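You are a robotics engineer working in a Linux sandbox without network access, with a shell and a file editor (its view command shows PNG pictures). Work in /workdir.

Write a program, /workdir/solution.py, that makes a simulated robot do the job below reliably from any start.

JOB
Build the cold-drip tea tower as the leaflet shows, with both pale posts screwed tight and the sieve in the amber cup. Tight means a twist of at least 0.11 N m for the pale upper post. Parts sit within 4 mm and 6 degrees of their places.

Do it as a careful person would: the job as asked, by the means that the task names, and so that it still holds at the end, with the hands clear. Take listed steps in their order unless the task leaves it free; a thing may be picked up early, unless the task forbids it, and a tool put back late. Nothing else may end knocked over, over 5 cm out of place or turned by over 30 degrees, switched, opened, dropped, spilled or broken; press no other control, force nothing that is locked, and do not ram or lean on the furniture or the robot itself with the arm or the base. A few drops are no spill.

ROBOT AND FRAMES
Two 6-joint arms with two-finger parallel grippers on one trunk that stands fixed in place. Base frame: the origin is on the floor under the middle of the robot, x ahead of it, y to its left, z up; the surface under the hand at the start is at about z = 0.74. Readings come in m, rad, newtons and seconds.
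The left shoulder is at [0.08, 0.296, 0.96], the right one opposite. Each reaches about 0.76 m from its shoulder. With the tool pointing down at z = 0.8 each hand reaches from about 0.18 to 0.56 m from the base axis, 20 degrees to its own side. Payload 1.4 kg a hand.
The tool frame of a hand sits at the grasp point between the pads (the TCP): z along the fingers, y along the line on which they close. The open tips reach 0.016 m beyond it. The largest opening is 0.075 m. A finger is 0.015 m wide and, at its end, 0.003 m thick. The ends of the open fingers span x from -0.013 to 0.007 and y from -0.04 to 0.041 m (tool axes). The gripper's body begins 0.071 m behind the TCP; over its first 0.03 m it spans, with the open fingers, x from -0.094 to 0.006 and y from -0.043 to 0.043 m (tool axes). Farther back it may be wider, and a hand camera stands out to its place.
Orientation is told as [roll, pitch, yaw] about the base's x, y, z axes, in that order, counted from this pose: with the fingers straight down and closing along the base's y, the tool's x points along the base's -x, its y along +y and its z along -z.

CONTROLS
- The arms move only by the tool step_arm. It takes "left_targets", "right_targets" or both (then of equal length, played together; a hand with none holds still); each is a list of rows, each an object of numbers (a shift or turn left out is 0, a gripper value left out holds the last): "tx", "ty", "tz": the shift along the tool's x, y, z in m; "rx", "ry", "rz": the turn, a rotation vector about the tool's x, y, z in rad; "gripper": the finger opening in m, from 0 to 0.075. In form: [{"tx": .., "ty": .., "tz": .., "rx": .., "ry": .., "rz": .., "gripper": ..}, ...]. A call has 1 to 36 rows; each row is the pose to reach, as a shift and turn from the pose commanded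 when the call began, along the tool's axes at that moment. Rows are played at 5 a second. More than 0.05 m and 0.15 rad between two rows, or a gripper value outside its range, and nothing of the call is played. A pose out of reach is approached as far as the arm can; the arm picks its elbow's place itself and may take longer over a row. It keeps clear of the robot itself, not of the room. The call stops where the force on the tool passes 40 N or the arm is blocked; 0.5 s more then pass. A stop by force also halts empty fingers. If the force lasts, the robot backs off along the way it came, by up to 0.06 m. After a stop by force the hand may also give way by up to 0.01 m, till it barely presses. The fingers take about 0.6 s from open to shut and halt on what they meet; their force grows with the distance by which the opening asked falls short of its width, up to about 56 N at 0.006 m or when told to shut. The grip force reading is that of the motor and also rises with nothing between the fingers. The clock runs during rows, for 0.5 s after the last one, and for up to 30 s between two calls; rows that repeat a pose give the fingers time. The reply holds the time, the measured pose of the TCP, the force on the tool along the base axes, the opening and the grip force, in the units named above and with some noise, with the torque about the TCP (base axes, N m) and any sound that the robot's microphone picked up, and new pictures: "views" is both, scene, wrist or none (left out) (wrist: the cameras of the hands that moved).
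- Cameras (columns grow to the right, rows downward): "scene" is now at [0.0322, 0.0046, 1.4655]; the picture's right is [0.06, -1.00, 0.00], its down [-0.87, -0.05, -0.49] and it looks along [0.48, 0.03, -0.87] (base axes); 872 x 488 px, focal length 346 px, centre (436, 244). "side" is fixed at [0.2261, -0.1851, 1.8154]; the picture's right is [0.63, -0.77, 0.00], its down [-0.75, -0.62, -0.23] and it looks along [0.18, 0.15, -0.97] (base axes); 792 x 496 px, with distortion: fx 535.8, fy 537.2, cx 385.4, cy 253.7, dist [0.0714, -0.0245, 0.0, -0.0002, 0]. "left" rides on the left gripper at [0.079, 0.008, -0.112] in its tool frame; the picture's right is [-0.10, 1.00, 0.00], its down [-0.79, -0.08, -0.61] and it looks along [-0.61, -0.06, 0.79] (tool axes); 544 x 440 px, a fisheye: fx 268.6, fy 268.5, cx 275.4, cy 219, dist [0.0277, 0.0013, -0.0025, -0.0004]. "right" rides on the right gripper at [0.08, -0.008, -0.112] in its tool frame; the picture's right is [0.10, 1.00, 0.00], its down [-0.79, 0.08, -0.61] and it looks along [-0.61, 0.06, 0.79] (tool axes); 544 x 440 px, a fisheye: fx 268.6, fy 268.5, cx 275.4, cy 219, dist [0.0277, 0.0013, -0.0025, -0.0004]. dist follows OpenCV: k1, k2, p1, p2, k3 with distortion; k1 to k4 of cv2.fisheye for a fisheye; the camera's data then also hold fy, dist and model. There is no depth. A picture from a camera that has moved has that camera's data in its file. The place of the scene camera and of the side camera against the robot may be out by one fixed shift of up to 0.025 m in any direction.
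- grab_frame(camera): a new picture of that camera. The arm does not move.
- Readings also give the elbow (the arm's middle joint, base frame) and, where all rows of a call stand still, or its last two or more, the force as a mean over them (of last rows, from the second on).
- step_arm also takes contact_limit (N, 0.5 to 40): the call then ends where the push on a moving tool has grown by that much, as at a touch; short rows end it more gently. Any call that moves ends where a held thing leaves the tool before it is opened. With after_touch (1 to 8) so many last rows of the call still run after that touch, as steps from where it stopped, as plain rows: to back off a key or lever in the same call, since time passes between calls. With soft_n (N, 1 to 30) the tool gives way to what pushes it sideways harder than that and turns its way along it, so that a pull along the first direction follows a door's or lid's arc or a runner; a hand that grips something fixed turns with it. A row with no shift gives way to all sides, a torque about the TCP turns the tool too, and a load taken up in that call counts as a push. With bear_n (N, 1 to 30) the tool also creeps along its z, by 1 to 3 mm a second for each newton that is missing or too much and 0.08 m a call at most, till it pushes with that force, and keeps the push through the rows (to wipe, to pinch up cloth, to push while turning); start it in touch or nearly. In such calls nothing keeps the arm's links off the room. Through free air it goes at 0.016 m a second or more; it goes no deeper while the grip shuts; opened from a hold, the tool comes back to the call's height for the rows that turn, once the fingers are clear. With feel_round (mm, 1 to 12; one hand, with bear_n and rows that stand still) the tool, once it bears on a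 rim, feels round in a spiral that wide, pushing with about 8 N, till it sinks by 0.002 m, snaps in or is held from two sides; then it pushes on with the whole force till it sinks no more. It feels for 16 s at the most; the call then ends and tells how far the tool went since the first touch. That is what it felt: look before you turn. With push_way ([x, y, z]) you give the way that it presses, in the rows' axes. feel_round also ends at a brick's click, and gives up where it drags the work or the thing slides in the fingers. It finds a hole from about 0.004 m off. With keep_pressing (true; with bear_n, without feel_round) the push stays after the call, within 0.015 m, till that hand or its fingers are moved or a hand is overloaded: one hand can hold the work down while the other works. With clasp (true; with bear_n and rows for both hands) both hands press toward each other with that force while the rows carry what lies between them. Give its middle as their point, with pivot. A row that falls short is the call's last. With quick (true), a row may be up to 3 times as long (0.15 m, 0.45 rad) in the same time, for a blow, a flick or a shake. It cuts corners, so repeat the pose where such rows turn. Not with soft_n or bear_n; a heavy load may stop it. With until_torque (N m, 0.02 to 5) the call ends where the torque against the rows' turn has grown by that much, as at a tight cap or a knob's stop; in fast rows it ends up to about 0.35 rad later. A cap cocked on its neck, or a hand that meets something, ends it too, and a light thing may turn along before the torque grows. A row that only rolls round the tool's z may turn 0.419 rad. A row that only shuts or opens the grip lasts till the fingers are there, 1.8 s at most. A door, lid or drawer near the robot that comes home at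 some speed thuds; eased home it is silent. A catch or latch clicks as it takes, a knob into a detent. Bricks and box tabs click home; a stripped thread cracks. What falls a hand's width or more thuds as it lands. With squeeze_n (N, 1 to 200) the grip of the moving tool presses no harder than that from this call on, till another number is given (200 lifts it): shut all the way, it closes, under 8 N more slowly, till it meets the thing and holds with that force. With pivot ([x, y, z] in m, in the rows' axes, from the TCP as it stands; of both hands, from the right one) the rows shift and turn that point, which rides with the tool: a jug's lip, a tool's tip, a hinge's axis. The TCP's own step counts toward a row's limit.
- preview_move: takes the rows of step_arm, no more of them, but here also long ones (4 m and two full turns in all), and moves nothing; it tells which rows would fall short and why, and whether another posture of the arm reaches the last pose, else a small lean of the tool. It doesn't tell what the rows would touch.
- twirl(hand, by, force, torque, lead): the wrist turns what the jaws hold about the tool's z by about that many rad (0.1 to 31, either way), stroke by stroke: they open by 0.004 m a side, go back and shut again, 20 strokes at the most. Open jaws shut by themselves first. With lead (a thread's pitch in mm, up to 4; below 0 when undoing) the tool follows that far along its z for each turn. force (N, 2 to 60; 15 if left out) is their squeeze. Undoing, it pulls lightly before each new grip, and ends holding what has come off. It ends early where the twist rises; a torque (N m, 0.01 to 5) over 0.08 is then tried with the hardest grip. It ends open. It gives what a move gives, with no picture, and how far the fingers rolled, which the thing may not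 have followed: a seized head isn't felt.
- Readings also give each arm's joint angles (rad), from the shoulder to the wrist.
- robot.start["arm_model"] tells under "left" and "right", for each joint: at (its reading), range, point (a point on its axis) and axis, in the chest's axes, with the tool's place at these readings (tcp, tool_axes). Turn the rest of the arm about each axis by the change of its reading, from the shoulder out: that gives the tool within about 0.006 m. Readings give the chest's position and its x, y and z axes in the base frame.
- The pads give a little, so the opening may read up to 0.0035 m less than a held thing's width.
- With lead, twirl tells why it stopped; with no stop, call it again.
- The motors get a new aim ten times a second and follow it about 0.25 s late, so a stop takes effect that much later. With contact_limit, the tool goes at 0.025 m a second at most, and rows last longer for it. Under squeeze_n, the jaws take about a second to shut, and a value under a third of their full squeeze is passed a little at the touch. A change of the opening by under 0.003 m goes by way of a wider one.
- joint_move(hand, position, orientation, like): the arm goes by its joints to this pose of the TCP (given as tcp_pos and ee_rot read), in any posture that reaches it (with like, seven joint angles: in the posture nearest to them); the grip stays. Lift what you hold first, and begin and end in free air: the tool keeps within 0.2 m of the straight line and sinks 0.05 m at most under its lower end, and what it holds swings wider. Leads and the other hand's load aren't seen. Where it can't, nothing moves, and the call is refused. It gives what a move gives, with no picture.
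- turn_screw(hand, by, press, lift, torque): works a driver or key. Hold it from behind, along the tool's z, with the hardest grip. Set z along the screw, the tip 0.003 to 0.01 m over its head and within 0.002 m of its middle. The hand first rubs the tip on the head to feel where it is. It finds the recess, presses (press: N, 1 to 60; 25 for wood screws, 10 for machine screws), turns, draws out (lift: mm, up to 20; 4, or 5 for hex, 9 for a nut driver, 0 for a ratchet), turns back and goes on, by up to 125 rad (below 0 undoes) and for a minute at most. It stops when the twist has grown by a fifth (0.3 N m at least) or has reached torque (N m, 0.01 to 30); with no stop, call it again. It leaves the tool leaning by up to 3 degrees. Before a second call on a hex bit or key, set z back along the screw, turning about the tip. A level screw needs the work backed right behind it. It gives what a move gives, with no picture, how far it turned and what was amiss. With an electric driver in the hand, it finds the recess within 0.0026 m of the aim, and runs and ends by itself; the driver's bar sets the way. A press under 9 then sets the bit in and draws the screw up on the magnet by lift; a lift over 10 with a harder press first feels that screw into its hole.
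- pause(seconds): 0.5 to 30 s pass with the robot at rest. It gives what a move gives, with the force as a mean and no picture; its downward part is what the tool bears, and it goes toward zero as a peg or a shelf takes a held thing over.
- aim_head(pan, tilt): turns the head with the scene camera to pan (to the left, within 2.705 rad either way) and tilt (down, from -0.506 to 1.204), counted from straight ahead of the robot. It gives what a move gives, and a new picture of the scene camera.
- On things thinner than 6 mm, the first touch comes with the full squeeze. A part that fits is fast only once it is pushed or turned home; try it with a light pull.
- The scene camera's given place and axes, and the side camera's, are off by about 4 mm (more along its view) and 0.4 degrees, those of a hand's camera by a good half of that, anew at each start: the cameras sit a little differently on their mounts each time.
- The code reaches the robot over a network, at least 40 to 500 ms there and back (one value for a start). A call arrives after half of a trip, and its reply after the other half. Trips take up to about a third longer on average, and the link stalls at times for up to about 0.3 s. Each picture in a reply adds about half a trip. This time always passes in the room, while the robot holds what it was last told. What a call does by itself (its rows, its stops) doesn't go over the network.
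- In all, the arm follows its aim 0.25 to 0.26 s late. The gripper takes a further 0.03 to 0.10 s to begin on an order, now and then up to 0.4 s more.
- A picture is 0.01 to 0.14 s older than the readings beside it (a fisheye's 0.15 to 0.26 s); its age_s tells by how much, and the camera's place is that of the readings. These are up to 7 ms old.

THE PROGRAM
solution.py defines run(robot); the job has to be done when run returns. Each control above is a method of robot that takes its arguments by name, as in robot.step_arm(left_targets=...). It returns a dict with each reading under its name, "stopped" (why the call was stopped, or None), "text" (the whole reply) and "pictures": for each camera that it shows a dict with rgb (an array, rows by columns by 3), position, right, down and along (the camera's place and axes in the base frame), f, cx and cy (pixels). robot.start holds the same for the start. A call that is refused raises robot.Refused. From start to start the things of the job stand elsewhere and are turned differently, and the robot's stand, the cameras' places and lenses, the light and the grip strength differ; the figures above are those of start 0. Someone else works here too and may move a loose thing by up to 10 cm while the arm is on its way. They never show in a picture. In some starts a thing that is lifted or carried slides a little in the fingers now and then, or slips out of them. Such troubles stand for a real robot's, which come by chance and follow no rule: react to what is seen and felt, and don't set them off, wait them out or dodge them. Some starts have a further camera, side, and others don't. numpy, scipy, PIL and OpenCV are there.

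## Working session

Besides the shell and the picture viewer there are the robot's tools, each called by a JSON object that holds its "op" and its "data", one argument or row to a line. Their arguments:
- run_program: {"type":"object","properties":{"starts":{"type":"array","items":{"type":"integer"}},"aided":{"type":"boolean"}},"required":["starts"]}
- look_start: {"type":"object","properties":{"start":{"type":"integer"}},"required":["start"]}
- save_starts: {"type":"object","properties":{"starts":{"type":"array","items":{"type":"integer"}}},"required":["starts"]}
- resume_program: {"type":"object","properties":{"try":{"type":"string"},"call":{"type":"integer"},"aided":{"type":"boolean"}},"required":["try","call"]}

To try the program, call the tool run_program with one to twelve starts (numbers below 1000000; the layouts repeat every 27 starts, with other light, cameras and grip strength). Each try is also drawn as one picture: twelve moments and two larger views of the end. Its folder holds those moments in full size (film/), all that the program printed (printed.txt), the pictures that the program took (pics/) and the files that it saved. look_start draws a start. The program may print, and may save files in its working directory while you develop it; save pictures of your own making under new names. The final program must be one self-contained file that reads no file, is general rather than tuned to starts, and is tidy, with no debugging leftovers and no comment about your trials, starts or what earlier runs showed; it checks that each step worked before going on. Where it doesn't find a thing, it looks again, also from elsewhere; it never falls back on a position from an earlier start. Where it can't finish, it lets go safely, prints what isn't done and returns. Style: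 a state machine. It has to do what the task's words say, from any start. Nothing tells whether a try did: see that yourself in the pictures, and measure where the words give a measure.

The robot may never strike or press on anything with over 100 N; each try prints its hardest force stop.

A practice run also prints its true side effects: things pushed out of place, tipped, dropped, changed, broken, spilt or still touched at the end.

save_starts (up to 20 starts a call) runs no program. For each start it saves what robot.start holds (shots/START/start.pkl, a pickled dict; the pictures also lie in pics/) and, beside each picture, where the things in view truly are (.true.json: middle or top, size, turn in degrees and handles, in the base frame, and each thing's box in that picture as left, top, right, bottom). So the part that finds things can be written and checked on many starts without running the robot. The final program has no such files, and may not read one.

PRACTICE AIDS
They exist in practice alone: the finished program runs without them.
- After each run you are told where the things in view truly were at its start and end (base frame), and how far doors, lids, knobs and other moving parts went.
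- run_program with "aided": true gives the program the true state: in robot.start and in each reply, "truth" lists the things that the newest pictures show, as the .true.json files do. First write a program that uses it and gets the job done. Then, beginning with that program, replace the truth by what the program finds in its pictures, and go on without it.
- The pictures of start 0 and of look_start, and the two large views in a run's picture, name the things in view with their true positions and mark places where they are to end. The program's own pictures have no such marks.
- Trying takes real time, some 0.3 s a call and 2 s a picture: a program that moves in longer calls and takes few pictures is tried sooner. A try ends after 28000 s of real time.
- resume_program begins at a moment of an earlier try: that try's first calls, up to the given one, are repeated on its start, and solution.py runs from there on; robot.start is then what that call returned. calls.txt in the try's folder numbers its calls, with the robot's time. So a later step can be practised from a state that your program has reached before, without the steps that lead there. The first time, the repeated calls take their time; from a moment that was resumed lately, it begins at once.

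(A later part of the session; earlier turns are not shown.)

```bash
cd /workdir; cat mod/a_geometry.py mod/b_shapes.py
```

```text
import collections
import functools
import itertools

import cv2
import numpy as np
from scipy.sparse.csgraph import dijkstra
from scipy.spatial.distance import cdist
from scipy.spatial.transform import Rotation

# ---------------------------------------------------------------- poses and kinematics

TABLE = 0.74
MM, DEG = 0.001, np.pi / 180
SIDE = {"left": 1.0, "right": -1.0}
DOWN = np.diag([-1.0, 1.0, -1.0])
UP = np.array([0.0, 0.0, 1.0])
UPPER_ARM, FOREARM, FOREARM_BEND = 0.264, np.hypot(0.245, 0.06), np.arctan2(0.06, 0.245)
JOINT_AXES = (2, 1, 1, 1, 0, 2)
JOINT_LOW = np.array([-1.9, -1.45, 0.25, -1.49, -1.49, -2.01])
JOINT_HIGH = np.array([1.9, 2.0, 2.95, 1.49, 1.49, 2.01])
RANDOM = np.random.default_rng(0)


def norm(v):
    return np.sqrt((v * v).sum(-1))


def unit(v):
    v = np.asarray(v, float)
    return v / (norm(v)[..., None] + 1e-12)


def pose(R, p):
    R, p = np.asarray(R, float), np.asarray(p, float)
    T = np.zeros(np.broadcast_shapes(R.shape[:-2], p.shape[:-1]) + (4, 4))
    T[..., :3, :3], T[..., :3, 3], T[..., 3, 3] = R, p, 1
    return T


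def turn(axis, angle):
    """The pose that turns about a coordinate axis (0, 1 or 2)."""
    angle = np.asarray(angle, float)
    T = np.zeros(angle.shape + (4, 4))
    i, j = (axis + 1) % 3, (axis + 2) % 3
    T[..., axis, axis] = T[..., 3, 3] = 1
    T[..., i, i] = T[..., j, j] = np.cos(angle)
    T[..., j, i], T[..., i, j] = np.sin(angle), -np.sin(angle)
    return T


def shift(x=0.0, y=0.0, z=0.0):
    return pose(np.eye(3), np.stack(np.broadcast_arrays(x, y, z), -1))


def inv(T):
    Rt = np.swapaxes(T[..., :3, :3], -1, -2)
    return pose(Rt, -(Rt @ T[..., :3, 3:])[..., 0])


def apply(T, points):
    """Points (n, 3) under one pose or a stack of poses."""
    return points @ np.swapaxes(T[..., :3, :3], -1, -2) + T[..., None, :3, 3]


def twist(v):
    """The pose with shift v[:3] and rotation vector v[3:]."""
    return pose(Rotation.from_rotvec(v[..., 3:]).as_matrix(), v[..., :3])


def between(A, B):
    """Shift and rotation vector from pose A to pose B, in A's axes."""
    D = inv(A) @ B
    return np.concatenate([D[..., :3, 3], Rotation.from_matrix(D[..., :3, :3]).as_rotvec()], -1)


def nudge(T, v):
    """T shifted by v[:3] and turned by v[3:] about its own origin, both in the outer axes."""
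    return pose(twist(v)[..., :3, :3] @ T[:3, :3], T[:3, 3] + v[..., :3])


def adjoint(R, p):
    """Maps a twist given in axes R at point p to the outer axes and origin."""
    A = np.zeros((6, 6))
    A[:3, :3] = A[3:, 3:] = R
    A[:3, 3:] = np.cross(p, R.T).T
    return A


def lean(T):
    """The angle between a pose's z axis and the vertical."""
    return np.arccos(np.clip(T[..., 2, 2], -1, 1))


def heading(T):
    return np.arctan2(T[..., 1, 0], T[..., 0, 0])


def wrap(angle, period=2 * np.pi):
    return (angle + period / 2) % period - period / 2


def tool_pose(point, azimuth=0.0, tilt=0.0, spin=0.0):
    """The tool at a point, leaning by tilt from straight down so that it points along azimuth."""
    return pose(np.eye(3), point) @ turn(2, azimuth) @ turn(1, -tilt) @ turn(2, spin) @ pose(DOWN, np.zeros(3))


def shoulder(side):
    return np.array([0.06, 0.3 * SIDE[side], 0.96])


def links(side, q):
    """The frames of the six links and of the tool for joint angles q."""
    offsets = (shoulder(side), (0.02, 0, 0), (0, 0, UPPER_ARM), (0.245, 0, 0.06), (0, 0, -0.074), (0, 0, 0))
    angles = q - np.array([0, 0, np.pi / 2, np.pi / 2, 0, 0])
    T, frames = np.eye(4), []
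    for k in range(6):
        T = T @ shift(*offsets[k]) @ turn(JOINT_AXES[k], angles[..., k])
        frames.append(T)
    return frames + [T @ pose(DOWN, (-0.044, 0, -0.1663))]


def joints(side, T):
    """Joint angles for tool poses, with NaN where a pose is out of reach."""
    R = T[..., :3, :3]
    wrist = T[..., :3, 3] + R @ np.array([-0.044, 0, -0.1663]) - shoulder(side)
    swing = np.arctan2(wrist[..., 1], wrist[..., 0])
    M = turn(2, -swing)[..., :3, :3] @ R @ DOWN
    pitch = np.arctan2(M[..., 0, 2], M[..., 2, 2])
    r = np.hypot(wrist[..., 0], wrist[..., 1]) + 0.074 * np.sin(pitch) - 0.02
    z = wrist[..., 2] + 0.074 * np.cos(pitch)
    c = (r * r + z * z - UPPER_ARM ** 2 - FOREARM ** 2) / (2 * UPPER_ARM * FOREARM)
    bend = np.arccos(np.where(abs(c) <= 1, c, np.nan))
    lift = np.arctan2(r, z) - np.arctan2(FOREARM * np.sin(bend), UPPER_ARM + FOREARM * np.cos(bend))
    elbow = bend + FOREARM_BEND
    return np.stack([swing, lift, elbow, pitch - lift - elbow + np.pi, -np.arcsin(np.clip(M[..., 1, 2], -1, 1)),
                     np.arctan2(M[..., 1, 0], M[..., 1, 1])], -1)


def joint_room(q):
    """The least angle left to a joint's end or to the stretched elbow; negative out of reach."""
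    room = np.minimum((q - JOINT_LOW).min(-1), (JOINT_HIGH - q).min(-1))
    return np.nan_to_num(np.minimum(room, 0.5 * (q[..., 2] - FOREARM_BEND - 0.3)), nan=-1.0)
from a_geometry import *

# ---------------------------------------------------------------- the shapes of things

# How red, green and blue usually change from the inside of an outline to its outside.
NEUTRAL, DARK, HOLLOW = (0, 0, 0), (1, 1, 1), (-1, -1, -1)
BLUE, AMBER, BRASS, WHITE = (1, 0, -0.3), (-0.2, 0.6, 0.8), (-0.5, -0.6, 0.7), (0, -0.3, -1)


class Shape:
    """A rigid body as solids (for clearance and hiding) and edges (for matching), all in mm."""

    def __init__(self, tone=NEUTRAL, opaque=True, spacing=2.0):
        self.tone, self.opaque, self.spacing = tone, opaque, spacing
        self.solids = np.zeros((0, 8))
        self.curves = np.zeros((0, 17))
        self.walls = []

    def solid(self, z0, z1, r=0.0, hole=None, half=(0, 0), at=(0, 0)):
        """Adds an upright prism: a rectangle widened by r, with a round hole if given."""
        row = [*at, (z0 + z1) / 2, *half, (z1 - z0) / 2, r, hole or -1e3]
        self.solids = np.vstack([self.solids, np.array(row) * MM])
        centre, reach = self.solids[:, :3], self.solids[:, 3:6] + self.solids[:, 6:7] * [1, 1, 0]
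        self.low, self.high = (centre - reach).min(0), (centre + reach).max(0)
        self.middle, self.radius = (self.low + self.high) / 2, norm(self.high - self.low) / 2
        return self

    def curve(self, points, along, faces, outline=1.0, crease=0.0, tone=None, keep=None):
        """Adds an edge between two faces, with its weights as an outline and as a crease."""
        columns = [points * MM, along, *faces, unit(self.tone if tone is None else tone), [outline, crease]]
        rows = np.hstack([np.broadcast_to(c, (len(points), np.shape(c)[-1])) for c in columns])
        self.curves = np.vstack([self.curves, rows if keep is None else rows[keep(points)]])

    def line(self, a, b, faces, **looks):
        a, b = np.array(a, float), np.array(b, float)
        n = max(2, int(norm(b - a) / self.spacing))
        self.curve(a + (np.arange(n)[:, None] + 0.5) / n * (b - a), unit(b - a), faces, **looks)

    def lathe(self, profile, sides=0, half=(0, 0), at=(0, 0), ribs=0.0, **looks):
        """Adds the edges of a profile of (radius, height, crease weight), swept round or with flat sides.

        The profile has the material on its left; its first and last corner get no edge of their own.
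        """
        corners = np.array([c[:2] for c in profile], float)
        steps = unit(np.diff(corners, axis=0))
        normals = np.c_[steps[:, 1], -steps[:, 0]]
        centre = np.array([*at, 0.0])

        def outward(angle, radial=1.0, up=0.0):
            return np.stack(np.broadcast_arrays(radial * np.cos(angle), radial * np.sin(angle), up), -1)

        def corner(k, r, z):
            angle = (k + 0.5) * 2 * np.pi / sides
            return centre + outward(angle, r / np.cos(np.pi / sides), z) + np.sign(outward(angle)) * [*half, 0]

        for i in range(1, len(profile) - 1):
            r, z, crease = profile[i]
            convex = steps[i - 1, 0] * steps[i, 1] >= steps[i - 1, 1] * steps[i, 0]
            weights = dict(looks, outline=float(convex), crease=crease)
            for k in range(sides):
                faces = [outward(k * 2 * np.pi / sides, *n) for n in normals[i - 1:i + 1]]
                self.line(corner(k - 1, r, z), corner(k, r, z), faces, **weights)
            if not sides:
                angle = np.linspace(0, 2 * np.pi, max(12, int(2 * np.pi * r / self.spacing)), endpoint=False)
                faces = [outward(angle, *n) for n in normals[i - 1:i + 1]]
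                self.curve(centre + outward(angle, r, z), outward(angle + np.pi / 2), faces, **weights)
        for a, b, n in zip(corners, corners[1:], normals):
            if n[0] < 0.3 or b[1] - a[1] < 2.5:
                continue
            for k in range(sides):
                faces = [outward(j * 2 * np.pi / sides, *n) for j in (k, k + 1)]
                self.line(corner(k, *a), corner(k, *b), faces, crease=ribs, **looks)
            if not sides:
                self.walls.append((centre * MM, a * MM, b * MM, unit(looks.get("tone", self.tone))))
        return self

    def distance(self, points):
        """The signed distance of points (in the shape's frame) from its solids."""
        x, y, z = points[..., 0], points[..., 1], points[..., 2]
        least = np.full(x.shape, np.inf)
        for cx, cy, cz, hx, hy, hz, r, hole in self.solids:
            dx, dy, dz = abs(x - cx) - hx, abs(y - cy) - hy, abs(z - cz) - hz
            flat = np.hypot(np.maximum(dx, 0), np.maximum(dy, 0)) + np.minimum(np.maximum(dx, dy), 0) - r
            if hole > 0:
                flat = np.maximum(flat, hole - np.hypot(x - cx, y - cy))
            least = np.minimum(least, np.hypot(np.maximum(flat, 0), np.maximum(dz, 0))
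                               + np.minimum(np.maximum(flat, dz), 0))
        return least

    def spheres(self):
        """Spheres (centre and radius) that stand in for the shape while it is carried."""
        axes = [np.arange(a + 2 * MM, b, 2 * MM) for a, b in zip(self.low, self.high)]
        points = np.stack(np.meshgrid(*axes), -1).reshape(-1, 3)
        depth = -self.distance(points)
        points, depth, balls = points[depth > 0], depth[depth > 0], []
        while len(points):
            k = depth.argmax()
            balls.append((*points[k], depth[k] + MM))
            far = norm(points - points[k]) > depth[k] + 8 * MM
            points, depth = points[far], depth[far]
        return np.array(balls)

    def edges(self, eye):
        """The edge points that face an eye: rows of point, tangent, outward way, tone, weight, is outline."""
        c = self.curves
        sight = unit(eye - c[:, :3])
        first, second = (c[:, 6:9] * sight).sum(1), (c[:, 9:12] * sight).sum(1)
        outline = first * second <= 0
        weight = np.where(outline, c[:, 15], c[:, 16] * np.where(first > 0, 1.0, 0.0 if self.opaque else 0.5))
        weight = weight * (abs((c[:, 3:6] * sight).sum(1)) < 0.97)
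        rows = [np.c_[c[:, :6], c[:, 6:9] + c[:, 9:12], c[:, 12:15] * outline[:, None], weight, outline]]
        for centre, a, b, tone in self.walls:
            offset = eye - centre
            touch = (a[0] + (b[0] - a[0]) / (b[1] - a[1]) * (eye[2] - a[1])) / (norm(offset[:2]) + 1e-9)
            if abs(touch) < 0.97:
                n = max(2, int(norm(b - a) / (self.spacing * MM)))
                r, z = (a + (np.arange(n)[:, None] + 0.5) / n * (b - a)).T
                for angle in np.arctan2(offset[1], offset[0]) + np.arccos(touch) * np.array([-1, 1]):
                    out = np.array([np.cos(angle), np.sin(angle), 0])
                    rest = np.r_[unit((b[0] - a[0]) * out + (b[1] - a[1]) * UP), out, tone, 1.0, 1.0]
                    rows.append(np.c_[centre + r[:, None] * out + z[:, None] * UP, np.tile(rest, (n, 1))])
        rows = np.vstack(rows)
        return rows[rows[:, 12] > 0]


class Finger(Shape):
    """A finger in the tool's axes, with its pad at y = 0 and its back toward +y."""

    ALONG = np.array([-71, -55, -40, -20, -13, 0, 14.5]) * MM
    REAR = np.array([-94, -90, -61, -35, -27, -15, -4]) * MM
    BACK = np.array([24, 24, 18, 9.6, 6.7, 4.4, 2.2]) * MM
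    FRONT = 0.0075

    def __init__(self):
        super().__init__(DARK, opaque=False)
        self.solid(-71, 15, half=(51, 12.5), at=(-43.5, 12))
        self.line((7.5, 21.3, -48), (7.5, 6.7, -13), ((1, 0, 0), (-1, 0.01, 0)))
        self.line((7.5, 6.7, -13), (7.5, 2.3, 12), ((1, 0, 0), (-1, 0.01, 0)))
        self.line((7.5, 0.6, 13.3), (7.5, 1.5, 13.3), ((1, 0, 0), (0, 0, 1)), outline=2.0)
        self.line((-34.5, 0.9, -20), (-14.5, -0.8, 0), ((0, -1, 0), (0, 0.99, 0)))
        self.line((-14.5, -0.8, 0), (-5, -0.5, 12), ((0, -1, 0), (0, 0.99, 0)))

    def distance(self, points):
        x, y, z = points[..., 0], points[..., 1], points[..., 2]
        return np.max([x - self.FRONT, 0.7 * (np.interp(z, self.ALONG, self.REAR) - x), -y,
                       y - np.interp(z, self.ALONG, self.BACK), z - self.ALONG[-1], self.ALONG[0] - z], 0)

    def spheres(self):
        balls = []
        for z in np.array([13.5, 9, 4, -2, -9, -17, -26, -37, -49, -61]) * MM:
            r = max(np.interp(z, self.ALONG, self.BACK) / 2, 2 * MM)
            front, rear = self.FRONT - r, np.interp(z, self.ALONG, self.REAR) + r
            balls += [(x, r, z, r) for x in np.linspace(rear, front, int((front - rear) / (r + 5 * MM)) + 2)]
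        return np.array(balls)


FINGER = Finger()
# Spheres on the arm, by the index of the frame that carries them (6 is the tool).
ARM_BALLS = {
    1: [(0, 0, z, 48) for z in (70, 140, 200, 264)],
    2: [(x, 0, 60, 44) for x in (0, 60, 120, 180, 245)],
    3: [(0, 0, -35, 38), (0, 0, -74, 38), (55, 0, -74, 38)],
    6: [(x, y, -84, 17) for x in (-78, -55, -32, -9) for y in (-30, 0, 30)]
       + [(-44, 0, -108, 33), (-44, 0, -136, 33), (5, 0, -112, 10), (28, 0, -112, 10), (52, 0, -112, 10)],
}
CAMERA_BALL = (86, 8, -120, 26)
PLATE = Shape().solid(860, 895, half=(130, 405), at=(32, 0)).solid(0, 895, half=(100, 200))
PLATE.solid(895, 1500, 35, at=(-50, 0))
```

```bash
cd /workdir; cat mod/c_belief.py mod/d_vision.py
```

```text
from b_shapes import *

# ---------------------------------------------------------------- what the program believes


class Belief:
    """A joint Gaussian over the corrections of all things, hands and cameras."""

    def __init__(self):
        self.mean, self.cov = np.zeros(0), np.zeros((0, 0))

    def add(self, sigmas):
        n, k = len(self.mean), len(sigmas)
        self.mean, self.cov = np.pad(self.mean, (0, k)), np.pad(self.cov, (0, k))
        self.reset(slice(n, n + k), np.diag(np.square(sigmas)))
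        return slice(n, n + k)

    def reset(self, slot, cov):
        self.mean[slot], self.cov[slot], self.cov[:, slot] = 0, 0, 0
        self.cov[slot, slot] = cov

    def fade(self, slot, keep, sigmas):
        """Lets a part of the state drift toward zero mean and these sigmas."""
        self.mean[slot] *= keep
        self.cov[slot] *= keep[:, None]
        self.cov[:, slot] *= keep
        self.cov[slot, slot] += np.diag((1 - keep ** 2) * sigmas ** 2)


def spread(across, height, tilt, yaw):
    """The covariance of a pose that is unsure by these mm and degrees."""
    return np.diag(np.square([across * MM, across * MM, height * MM, tilt * DEG, tilt * DEG, yaw * DEG]) + 1e-12)


class Body:
    """A rigid thing or a camera: a pose in its parent's frame (or the room's) with an unsure correction."""

    def __init__(self, belief, name, shape=None):
        self.belief, self.name, self.shape = belief, name, shape
        self.slot = belief.add(np.zeros(6))
        self.base, self.parent = None, None

    def put(self, T, cov, parent=None):
        """Sets the pose in the room, with its covariance in the parent's axes."""
        self.base, self.parent = (inv(parent.world()) @ T if parent else T), parent
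        self.belief.reset(self.slot, cov)
        return self

    def loosen(self, cov):
        self.belief.cov[self.slot, self.slot] += cov

    def local(self):
        return nudge(self.base, self.belief.mean[self.slot])

    def world(self):
        return self.parent.world() @ self.local() if self.parent else self.local()

    def motion(self):
        """How the body's twist in the room depends on the state."""
        A = self.parent.motion() if self.parent else np.zeros((6, len(self.belief.mean)))
        A[:, self.slot] += adjoint(self.parent.world()[:3, :3] if self.parent else np.eye(3), self.world()[:3, 3])
        return A


class Hand:
    """An arm's readings and how its true joints differ from them: by offsets, by sag and by play."""

    OFFSET = np.array([1.2, 1.0, 1.0, 1.5, 1.5, 3.5]) * DEG
    SAG, SAG_SIGMA = np.array([0.07, 0.15, 0.3]) * DEG, np.array([0.04, 0.12, 0.4]) * DEG
    PLAY = np.array([0.15, 0.12, 0.15, 0.4, 0.4, 0.25]) * DEG
    MASSES = ((1, (0, 0, 0.132), 1.47), (2, (0.12, 0, 0.05), 0.98), (3, (0, 0, -0.05), 0.47),
              (4, (0, 0, -0.02), 0.4), (5, (0, 0, -0.08), 0.7))

    def __init__(self, belief, side, reply):
        self.belief, self.side, self.held = belief, side, None
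        self.offset, self.sag, self.play = belief.add(self.OFFSET), belief.add(self.SAG_SIGMA), belief.add(self.PLAY)
        self.note(reply)
        self.seen_at, self.aim = self.q, self.read
        mount = inv(self.read) @ picture_pose(reply["pictures"][side])
        self.camera = Body(belief, side).put(self.world() @ mount, spread(2.5, 2.5, 0.3, 0.3), self)

    def note(self, reply):
        rotation = Rotation.from_euler("xyz", reply[self.side + "_ee_rot"]).as_matrix()
        self.read = pose(rotation @ DOWN, reply[self.side + "_tcp_pos"])
        self.q = joints(self.side, self.read)
        self.gap = reply[self.side + "_finger_gap"]
        self.force = np.array(reply[self.side + "_wrist_force"])

    def drift(self):
        """The play in the joints changes as they move."""
        self.belief.fade(self.play, 0.97 * np.exp(-abs(self.q - self.seen_at) / 0.1), self.PLAY)
        self.seen_at = self.q

    def loads(self, q):
        """The torques of the arm's weight on its three pitching joints."""
        frames = links(self.side, q)
        torques = np.zeros(q.shape[:-1] + (3,))
        for j, (k, centre, mass) in itertools.product((1, 2, 3), self.MASSES):
            if k >= j:
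                lever = apply(frames[k], np.array([centre]))[..., 0, :] - frames[j][..., :3, 3]
                torques[..., j - 1] += 9.81 * mass * (lever * frames[0][..., :3, 0]).sum(-1)
        return torques

    def error(self, q):
        mean = self.belief.mean
        error = np.zeros(q.shape) + mean[self.offset] + mean[self.play]
        error[..., 1:4] += (self.SAG + mean[self.sag]) * self.loads(q)
        return error

    def true_q(self):
        return self.q + self.error(self.q)

    def world(self):
        return links(self.side, self.true_q())[-1]

    def reading(self, q):
        """The joint readings at which the true joints are at q."""
        return q - self.error(q - self.error(q))

    def motion(self):
        frames = links(self.side, self.true_q())
        axes = np.array([frame[:3, axis] for frame, axis in zip(frames, JOINT_AXES)])
        J = np.c_[np.cross([frame[:3, 3] for frame in frames[:6]], axes), axes].T
        A = np.zeros((6, len(self.belief.mean)))
        A[:, self.offset], A[:, self.play], A[:, self.sag] = J, J, J[:, 1:4] * self.loads(self.q)
        return A

    def finger_poses(self):
        T = self.world()
        return [T @ np.diag([1.0, k, 1.0, 1.0]) @ shift(y=self.gap / 2) for k in (1, -1)]

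    def balls(self, q, gap=None):
        """Centres and radii of spheres on the arm at true joints q; the fingers' too if a gap is given."""
        frames = links(self.side, q)
        groups = [(k, np.array(balls) * MM) for k, balls in ARM_BALLS.items()]
        groups.append((6, np.array([CAMERA_BALL]) * [1, SIDE[self.side], 1, 1] * MM))
        if gap is not None:
            groups += [(6, (FINGER.spheres + [0, gap / 2, 0, 0]) * [1, k, 1, 1]) for k in (1, -1)]
        return (np.concatenate([apply(frames[k], balls[:, :3]) for k, balls in groups], -2),
                np.concatenate([balls[:, 3] for _, balls in groups]))


def picture_pose(picture):
    u, _, v = np.linalg.svd(np.c_[picture["right"], picture["down"], picture["along"]])
    return pose(u @ v, picture["position"])
from c_belief import *

# ---------------------------------------------------------------- matching shapes to pictures


class View:
    """A picture with the camera that took it."""

    def __init__(self, picture, camera):
        self.camera, self.rgb = camera, picture["rgb"]
        self.focal = np.array([picture["f"], picture.get("fy", picture["f"])])
        self.centre = np.array([picture["cx"], picture["cy"]])
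        self.fisheye = picture["dist"] if picture.get("model") == "fisheye" else None
        self.image = cv2.GaussianBlur(self.rgb.astype(np.float32), (0, 0), 0.6)
        lit = cv2.morphologyEx((self.rgb.max(2) > 12).astype(np.uint8), cv2.MORPH_CLOSE, np.ones((9, 9)))
        self.valid = cv2.erode(lit, np.ones((7, 7)), borderValue=0)

    def pixels(self, points):
        """Where points, given in the camera's frame, show in the picture."""
        if self.fisheye is None:
            return points[..., :2] / np.maximum(points[..., 2:], 1e-3) * self.focal + self.centre
        r = norm(points[..., :2]) + 1e-12
        angle = np.minimum(np.arctan2(r, points[..., 2]), 1.6)
        bent = angle * np.polyval([*self.fisheye[::-1], 1], angle * angle)
        return points[..., :2] * (bent / r)[..., None] * self.focal + self.centre

    def sample(self, image, pixels, how=cv2.INTER_LINEAR):
        grid = pixels.reshape(len(pixels), -1, 2).astype(np.float32)
        return cv2.remap(image, grid, None, how).reshape(pixels.shape[:-1] + image.shape[2:])

    def shows(self, pixels):
        return self.sample(self.valid, pixels, cv2.INTER_NEAREST) > 0

    def evidence(self, low, high, tone):
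        """For sixteen outward directions, how much each pixel of a window looks like an edge."""
        window = self.image[low[1]:high[1], low[0]:high[0]]
        level = 8 * (cv2.blur(window.mean(2), (5, 5))[..., None] + 30)
        across, down = (cv2.Sobel(window, cv2.CV_32F, k, 1 - k) / level for k in (1, 0))
        angles = np.arange(8, dtype=np.float32)[:, None, None, None] * np.float32(np.pi / 8)
        slopes = np.cos(angles) * across + np.sin(angles) * down
        size = norm(slopes)
        size = np.maximum(size - np.roll(size, 4, 0), 0)
        size = size / (size + 0.04)
        agrees = np.sign(slopes @ tone.astype(np.float32))
        maps = np.concatenate([size * (0.7 + 0.3 * agrees), size * (0.7 - 0.3 * agrees), size, size])
        return np.array([cv2.GaussianBlur(m, (0, 0), 1.0) - 0.6 * cv2.blur(m, (13, 13)) for m in maps])


def blocked(shape, T, points, eye, margin):
    """Which lines of sight from an eye to points pass through a shape at pose T."""
    points, eye = apply(inv(T), points), apply(inv(T), eye[None])
    way, length = unit(eye - points) + 1e-9, norm(eye - points)
    a, b = (shape.low - 2 * MM - points) / way, (shape.high + 2 * MM - points) / way
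    near, far = np.maximum(np.minimum(a, b).max(1), 2 * MM), np.minimum(np.maximum(a, b).min(1), length)
    hit = near < far
    if hit.any():
        steps = np.linspace(near[hit], far[hit], int(min(60, (far - near).max() / (2 * MM) + 2)), axis=1)
        clear = shape.distance(points[hit, None] + steps[..., None] * way[hit, None])
        hit[hit] = (clear < np.minimum(margin, 0.1 * steps - 0.8 * MM)).any(1)
    return hit


def hidden(points, eye, screens, balls):
    """Which points an eye can't see behind screens (shape, pose, margin) or spheres (centres, radii)."""
    centres, radii = balls
    outside = norm(centres - eye) > radii + 0.02
    centres, radii = centres[outside] - eye, radii[outside]
    way = unit(points - eye)
    depth = np.clip(way @ centres.T, 0, norm(points - eye)[:, None])
    out = (norm(depth[..., None] * way[:, None] - centres) < radii).any(1)
    for shape, T, margin in screens:
        if not out.all():
            out[~out] = blocked(shape, T, points[~out], eye, margin)
    return out


class Match:
    """A shape's edges laid over a view; finds the small move of the shape that fits them best.

    A move is a shift and a turn about the shape's origin, in the room's axes, relative to the camera.
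    """

    def __init__(self, view, shape, T, screens, balls):
        self.view, self.camera = view, view.camera.world()
        eye = self.camera[:3, 3]
        rows = shape.edges(apply(inv(T), eye[None])[0])
        apart = shape.spacing * MM * view.focal[0] / norm(apply(T, shape.middle[None])[0] - eye)
        rows = rows[::max(1, int(2.5 / apart))]
        points = apply(T, rows[:, :3])
        seen = view.shows(view.pixels(apply(inv(self.camera), points)))
        own = [(shape, T, -0.4 * MM)] if shape.opaque else []
        seen[seen] = ~hidden(points[seen], eye, own + screens, balls)
        self.rows, self.share = rows[seen], rows[seen, 12].sum() / rows[:, 12].sum()
        self.weight, self.tone, self.outline = self.rows[:, 12], self.rows[:, 9:12], self.rows[:, 13]
        self.usable = self.weight.sum() > 8
        self.start = T

    def layout(self, move):
        """Pixels, outward normals and the pixels' derivatives by a further move."""
        T = nudge(self.start, move)
        to_camera = inv(self.camera)
        points = apply(to_camera @ T, self.rows[:, :3])
        pixels = self.view.pixels(points)
        slope = (self.view.pixels(points[:, None] + 1e-5 * to_camera[:3, :3].T) - pixels[:, None]) / 1e-5
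        slope = np.swapaxes(slope, 1, 2)
        lever, tangent, outward = (self.rows[:, k:k + 3] @ T[:3, :3].T for k in (0, 3, 6))
        normal = unit((slope @ tangent[..., None])[:, ::-1, 0] * [-1, 1])
        normal *= np.where(((slope @ outward[..., None])[..., 0] * normal).sum(1) < 0, -1, 1)[:, None]
        return pixels, normal, np.concatenate([slope, np.cross(lever[:, None], slope)], 2)

    def search(self, cov, count=3):
        """The most promising moves within a covariance, by sampling."""
        pixels, normal, J = self.layout(np.zeros(6))
        across = (normal[..., None] * J).sum(1)
        stiffness = across.T @ across / len(across)
        extent = np.sqrt(np.abs(np.linalg.eigvals(cov @ stiffness)))
        if extent.max() < 0.6:
            return [np.zeros(6)]
        pick = RANDOM.permutation(len(pixels))[:110]
        pixels, normal, J, weight = pixels[pick], normal[pick], J[pick], self.weight[pick]
        border = 3.5 * np.sqrt(((J @ cov) * J).sum(2).max()) + 8
        low = np.maximum(pixels.min(0) - border, 0).astype(int)
        high = np.minimum(pixels.max(0) + border, self.view.valid.shape[::-1]).astype(int)
        tone = unit(self.tone.sum(0))
        maps = self.view.evidence(low, high, tone)
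        layer = np.round(np.arctan2(normal[:, 1], normal[:, 0]) / (np.pi / 8)).astype(int) % 16
        layer += 16 * (self.tone[pick] @ tone < 0.7)
        precision = np.linalg.inv(cov)

        def score(moves):
            at = (moves @ J.reshape(-1, 6).T).reshape(len(moves), -1, 2) + (pixels - low + 0.5)
            at = np.clip(at.astype(int), 0, high - low - 1)
            fit = maps[layer, at[..., 1], at[..., 0]] @ weight / weight.sum()
            return 120 * fit - 0.5 * ((moves @ precision) * moves).sum(1)

        def draw(cov, n):
            return RANDOM.standard_normal((n, 6)) @ np.linalg.cholesky(cov).T

        moves = draw(1.7 * cov, int(np.clip(25 * np.prod(1 + extent / 1.2), 300, 15000)))
        for step in (1.5, 1.0, 0.6, 0.4):
            best = moves[np.argsort(-score(moves))[:60]]
            jitter = np.linalg.inv(2 * precision + stiffness / step ** 2)
            moves = np.vstack([best, np.repeat(best, 10, 0) + draw(jitter, 600)])
        moves, chosen = moves[np.argsort(-score(moves))[:200]], []
        while len(moves) and len(chosen) < count:
            chosen.append(moves[0])
            moves = moves[(((moves - moves[0]) @ stiffness) * (moves - moves[0])).sum(1) > 1.5 ** 2]
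        return chosen

    def offsets(self, pixels, normal, reach):
        """How far along each normal the picture's edge lies, and how clear it is."""
        steps = np.arange(-reach - 1.5, reach + 1.6, 0.5)
        sideways = np.array([-1.0, 0.0, 1.0])[:, None] * normal[:, None, None, ::-1] * [-1, 1]
        grid = pixels[:, None, None] + steps[:, None, None] * normal[:, None, None] + sideways
        profile = self.view.sample(self.view.image, grid).mean(2)
        slope = profile[:, 2:] - profile[:, :-2]
        size = norm(slope)
        clear = size / (profile[:, 1:-1].mean(2) + 30)
        clear = np.clip((clear - 0.012) / (clear + 0.04), 0, 1)
        clear *= np.where((slope * self.tone[:, None]).sum(2) < 0, 0.5, 1)
        peak = (size[:, 1:-1] >= size[:, :-2]) & (size[:, 1:-1] > size[:, 2:])
        merit = peak * clear[:, 1:-1] * np.exp(-0.5 * (steps[2:-2] / (0.7 * reach)) ** 2)
        i, k = np.arange(len(pixels)), merit.argmax(1) + 1
        a, b, c = size[i, k - 1], size[i, k], size[i, k + 1]
        offset = steps[k + 1] + np.clip(0.25 * (a - c) / np.minimum(a - 2 * b + c, -1e-6), -0.5, 0.5)
        return offset, clear[i, k] * (merit.max(1) > 0)

    def refine(self, move, cov):
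        """Settles a move on the edges; gives it with its information, its gradient and the share that fits."""
        precision = np.linalg.inv(cov)
        for reach, scale in ((3.0, 1.6), (2.0, 1.0), (1.5, 0.7), (1.5, 0.6)):
            pixels, normal, J = self.layout(move)
            offset, clear = self.offsets(pixels, normal, reach)
            J = np.c_[(normal[..., None] * J).sum(1), self.outline]
            step = np.zeros(7)
            for _ in range(3):
                fits = 1 / (1 + ((offset - J @ step) / scale) ** 2) ** 2
                w = self.weight * clear * fits / 0.35 ** 2 / (1 + self.weight.sum() / 60)
                H, g = J.T @ (w[:, None] * J), J.T @ (w * offset)
                H[6, 6] += 1 / 0.25 ** 2
                step = np.linalg.solve(H + np.pad(precision, (0, 1)), g - np.r_[precision @ move, 0])
            move = move + step[:6]
        g = g[:6] - H[:6, 6] * g[6] / H[6, 6]
        H = H[:6, :6] - np.outer(H[:6, 6], H[:6, 6]) / H[6, 6]
        found = np.minimum(2 * clear, 1) * np.exp(-0.5 * ((offset - J @ step) / 0.6) ** 2)
        return Fit(move, H, g + H @ (move - step[:6]), found @ self.weight / self.weight.sum(),
                   move @ precision @ move, pixels, found)

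    def best(self, cov):
        cov = cov + 1e-12 * np.eye(6)
        fits = [self.refine(move, cov) for move in [np.zeros(6)] + self.search(cov)]
        return max(fits, key=lambda fit: 80 * fit.quality - 0.5 * fit.surprise)


Fit = collections.namedtuple("Fit", "move information pull quality surprise pixels found")
GOOD_FIT = 0.5


class Scene:
    """The things, hands and cameras of the room, kept in line with the pictures."""

    def __init__(self, start):
        self.belief = Belief()
        self.hands = {side: Hand(self.belief, side, start) for side in SIDE}
        self.head = Body(self.belief, "scene").put(picture_pose(start["pictures"]["scene"]), spread(14, 14, 0.5, 0.5))
        self.things, self.wall = [], 0.72

    def other(self, hand):
        return next(h for h in self.hands.values() if h is not hand)

    def add(self, name, shape):
        self.things.append(Body(self.belief, name, shape))
        return self.things[-1]

    def placed(self):
        return [thing for thing in self.things if thing.base is not None]

    def covers(self, but=None, hands=None):
        """What can hide a thing: screens (shape, pose, margin) and spheres."""
        screens = [(t.shape, t.world(), 0.5 * MM) for t in self.placed() if t is not but and t.shape.opaque]
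        hands = hands or self.hands.values()
        screens += [(PLATE, np.eye(4), 0.0)] + [(FINGER, T, 1.5 * MM) for hand in hands for T in hand.finger_poses()]
        balls = [hand.balls(hand.true_q()) for hand in hands]
        return screens, [np.concatenate(part) for part in zip(*balls)]

    def find_mount(self, hand, view):
        """Corrects where a hand's camera sits by the outlines of its open fingers."""
        self.pads = getattr(self, "pads", None) or [Body(self.belief, "finger", FINGER) for _ in range(2)]
        for pad, T in zip(self.pads, hand.finger_poses()):
            pad.put(T, spread(0.1, 0.1, 0, 0), hand)
        return self.observe([view], self.pads, ([], (np.zeros((0, 3)), np.zeros(0))))

    def observe(self, views, things, covers=None):
        """Corrects the belief by these things' edges in these views; gives the fit of each pair in sight."""
        belief = self.belief
        mean, cov = belief.mean.copy(), belief.cov.copy()
        factors, fits = {}, {}
        for _, thing, view in itertools.product(range(2), things, views):
            T = thing.world()
            match = Match(view, thing.shape, T, *(covers or self.covers(thing)))
            if not match.usable:
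                continue
            A = adjoint(np.eye(3), -T[:3, 3]) @ (thing.motion() - view.camera.motion())
            fit = fits[thing, view] = match.best(A @ belief.cov @ A.T * (4 if (thing, view) in factors else 1))
            factors.pop((thing, view), None)
            if fit.quality > GOOD_FIT:
                information = A.T @ fit.information @ A
                factors[thing, view] = information, A.T @ fit.pull + information @ (belief.mean - mean)
            information = sum((f[0] for f in factors.values()), np.zeros_like(cov))
            posterior = np.linalg.solve(np.eye(len(mean)) + cov @ information, cov)
            belief.cov = (posterior + posterior.T) / 2
            belief.mean = mean + belief.cov @ sum((f[1] for f in factors.values()), np.zeros_like(mean))
        return fits
```

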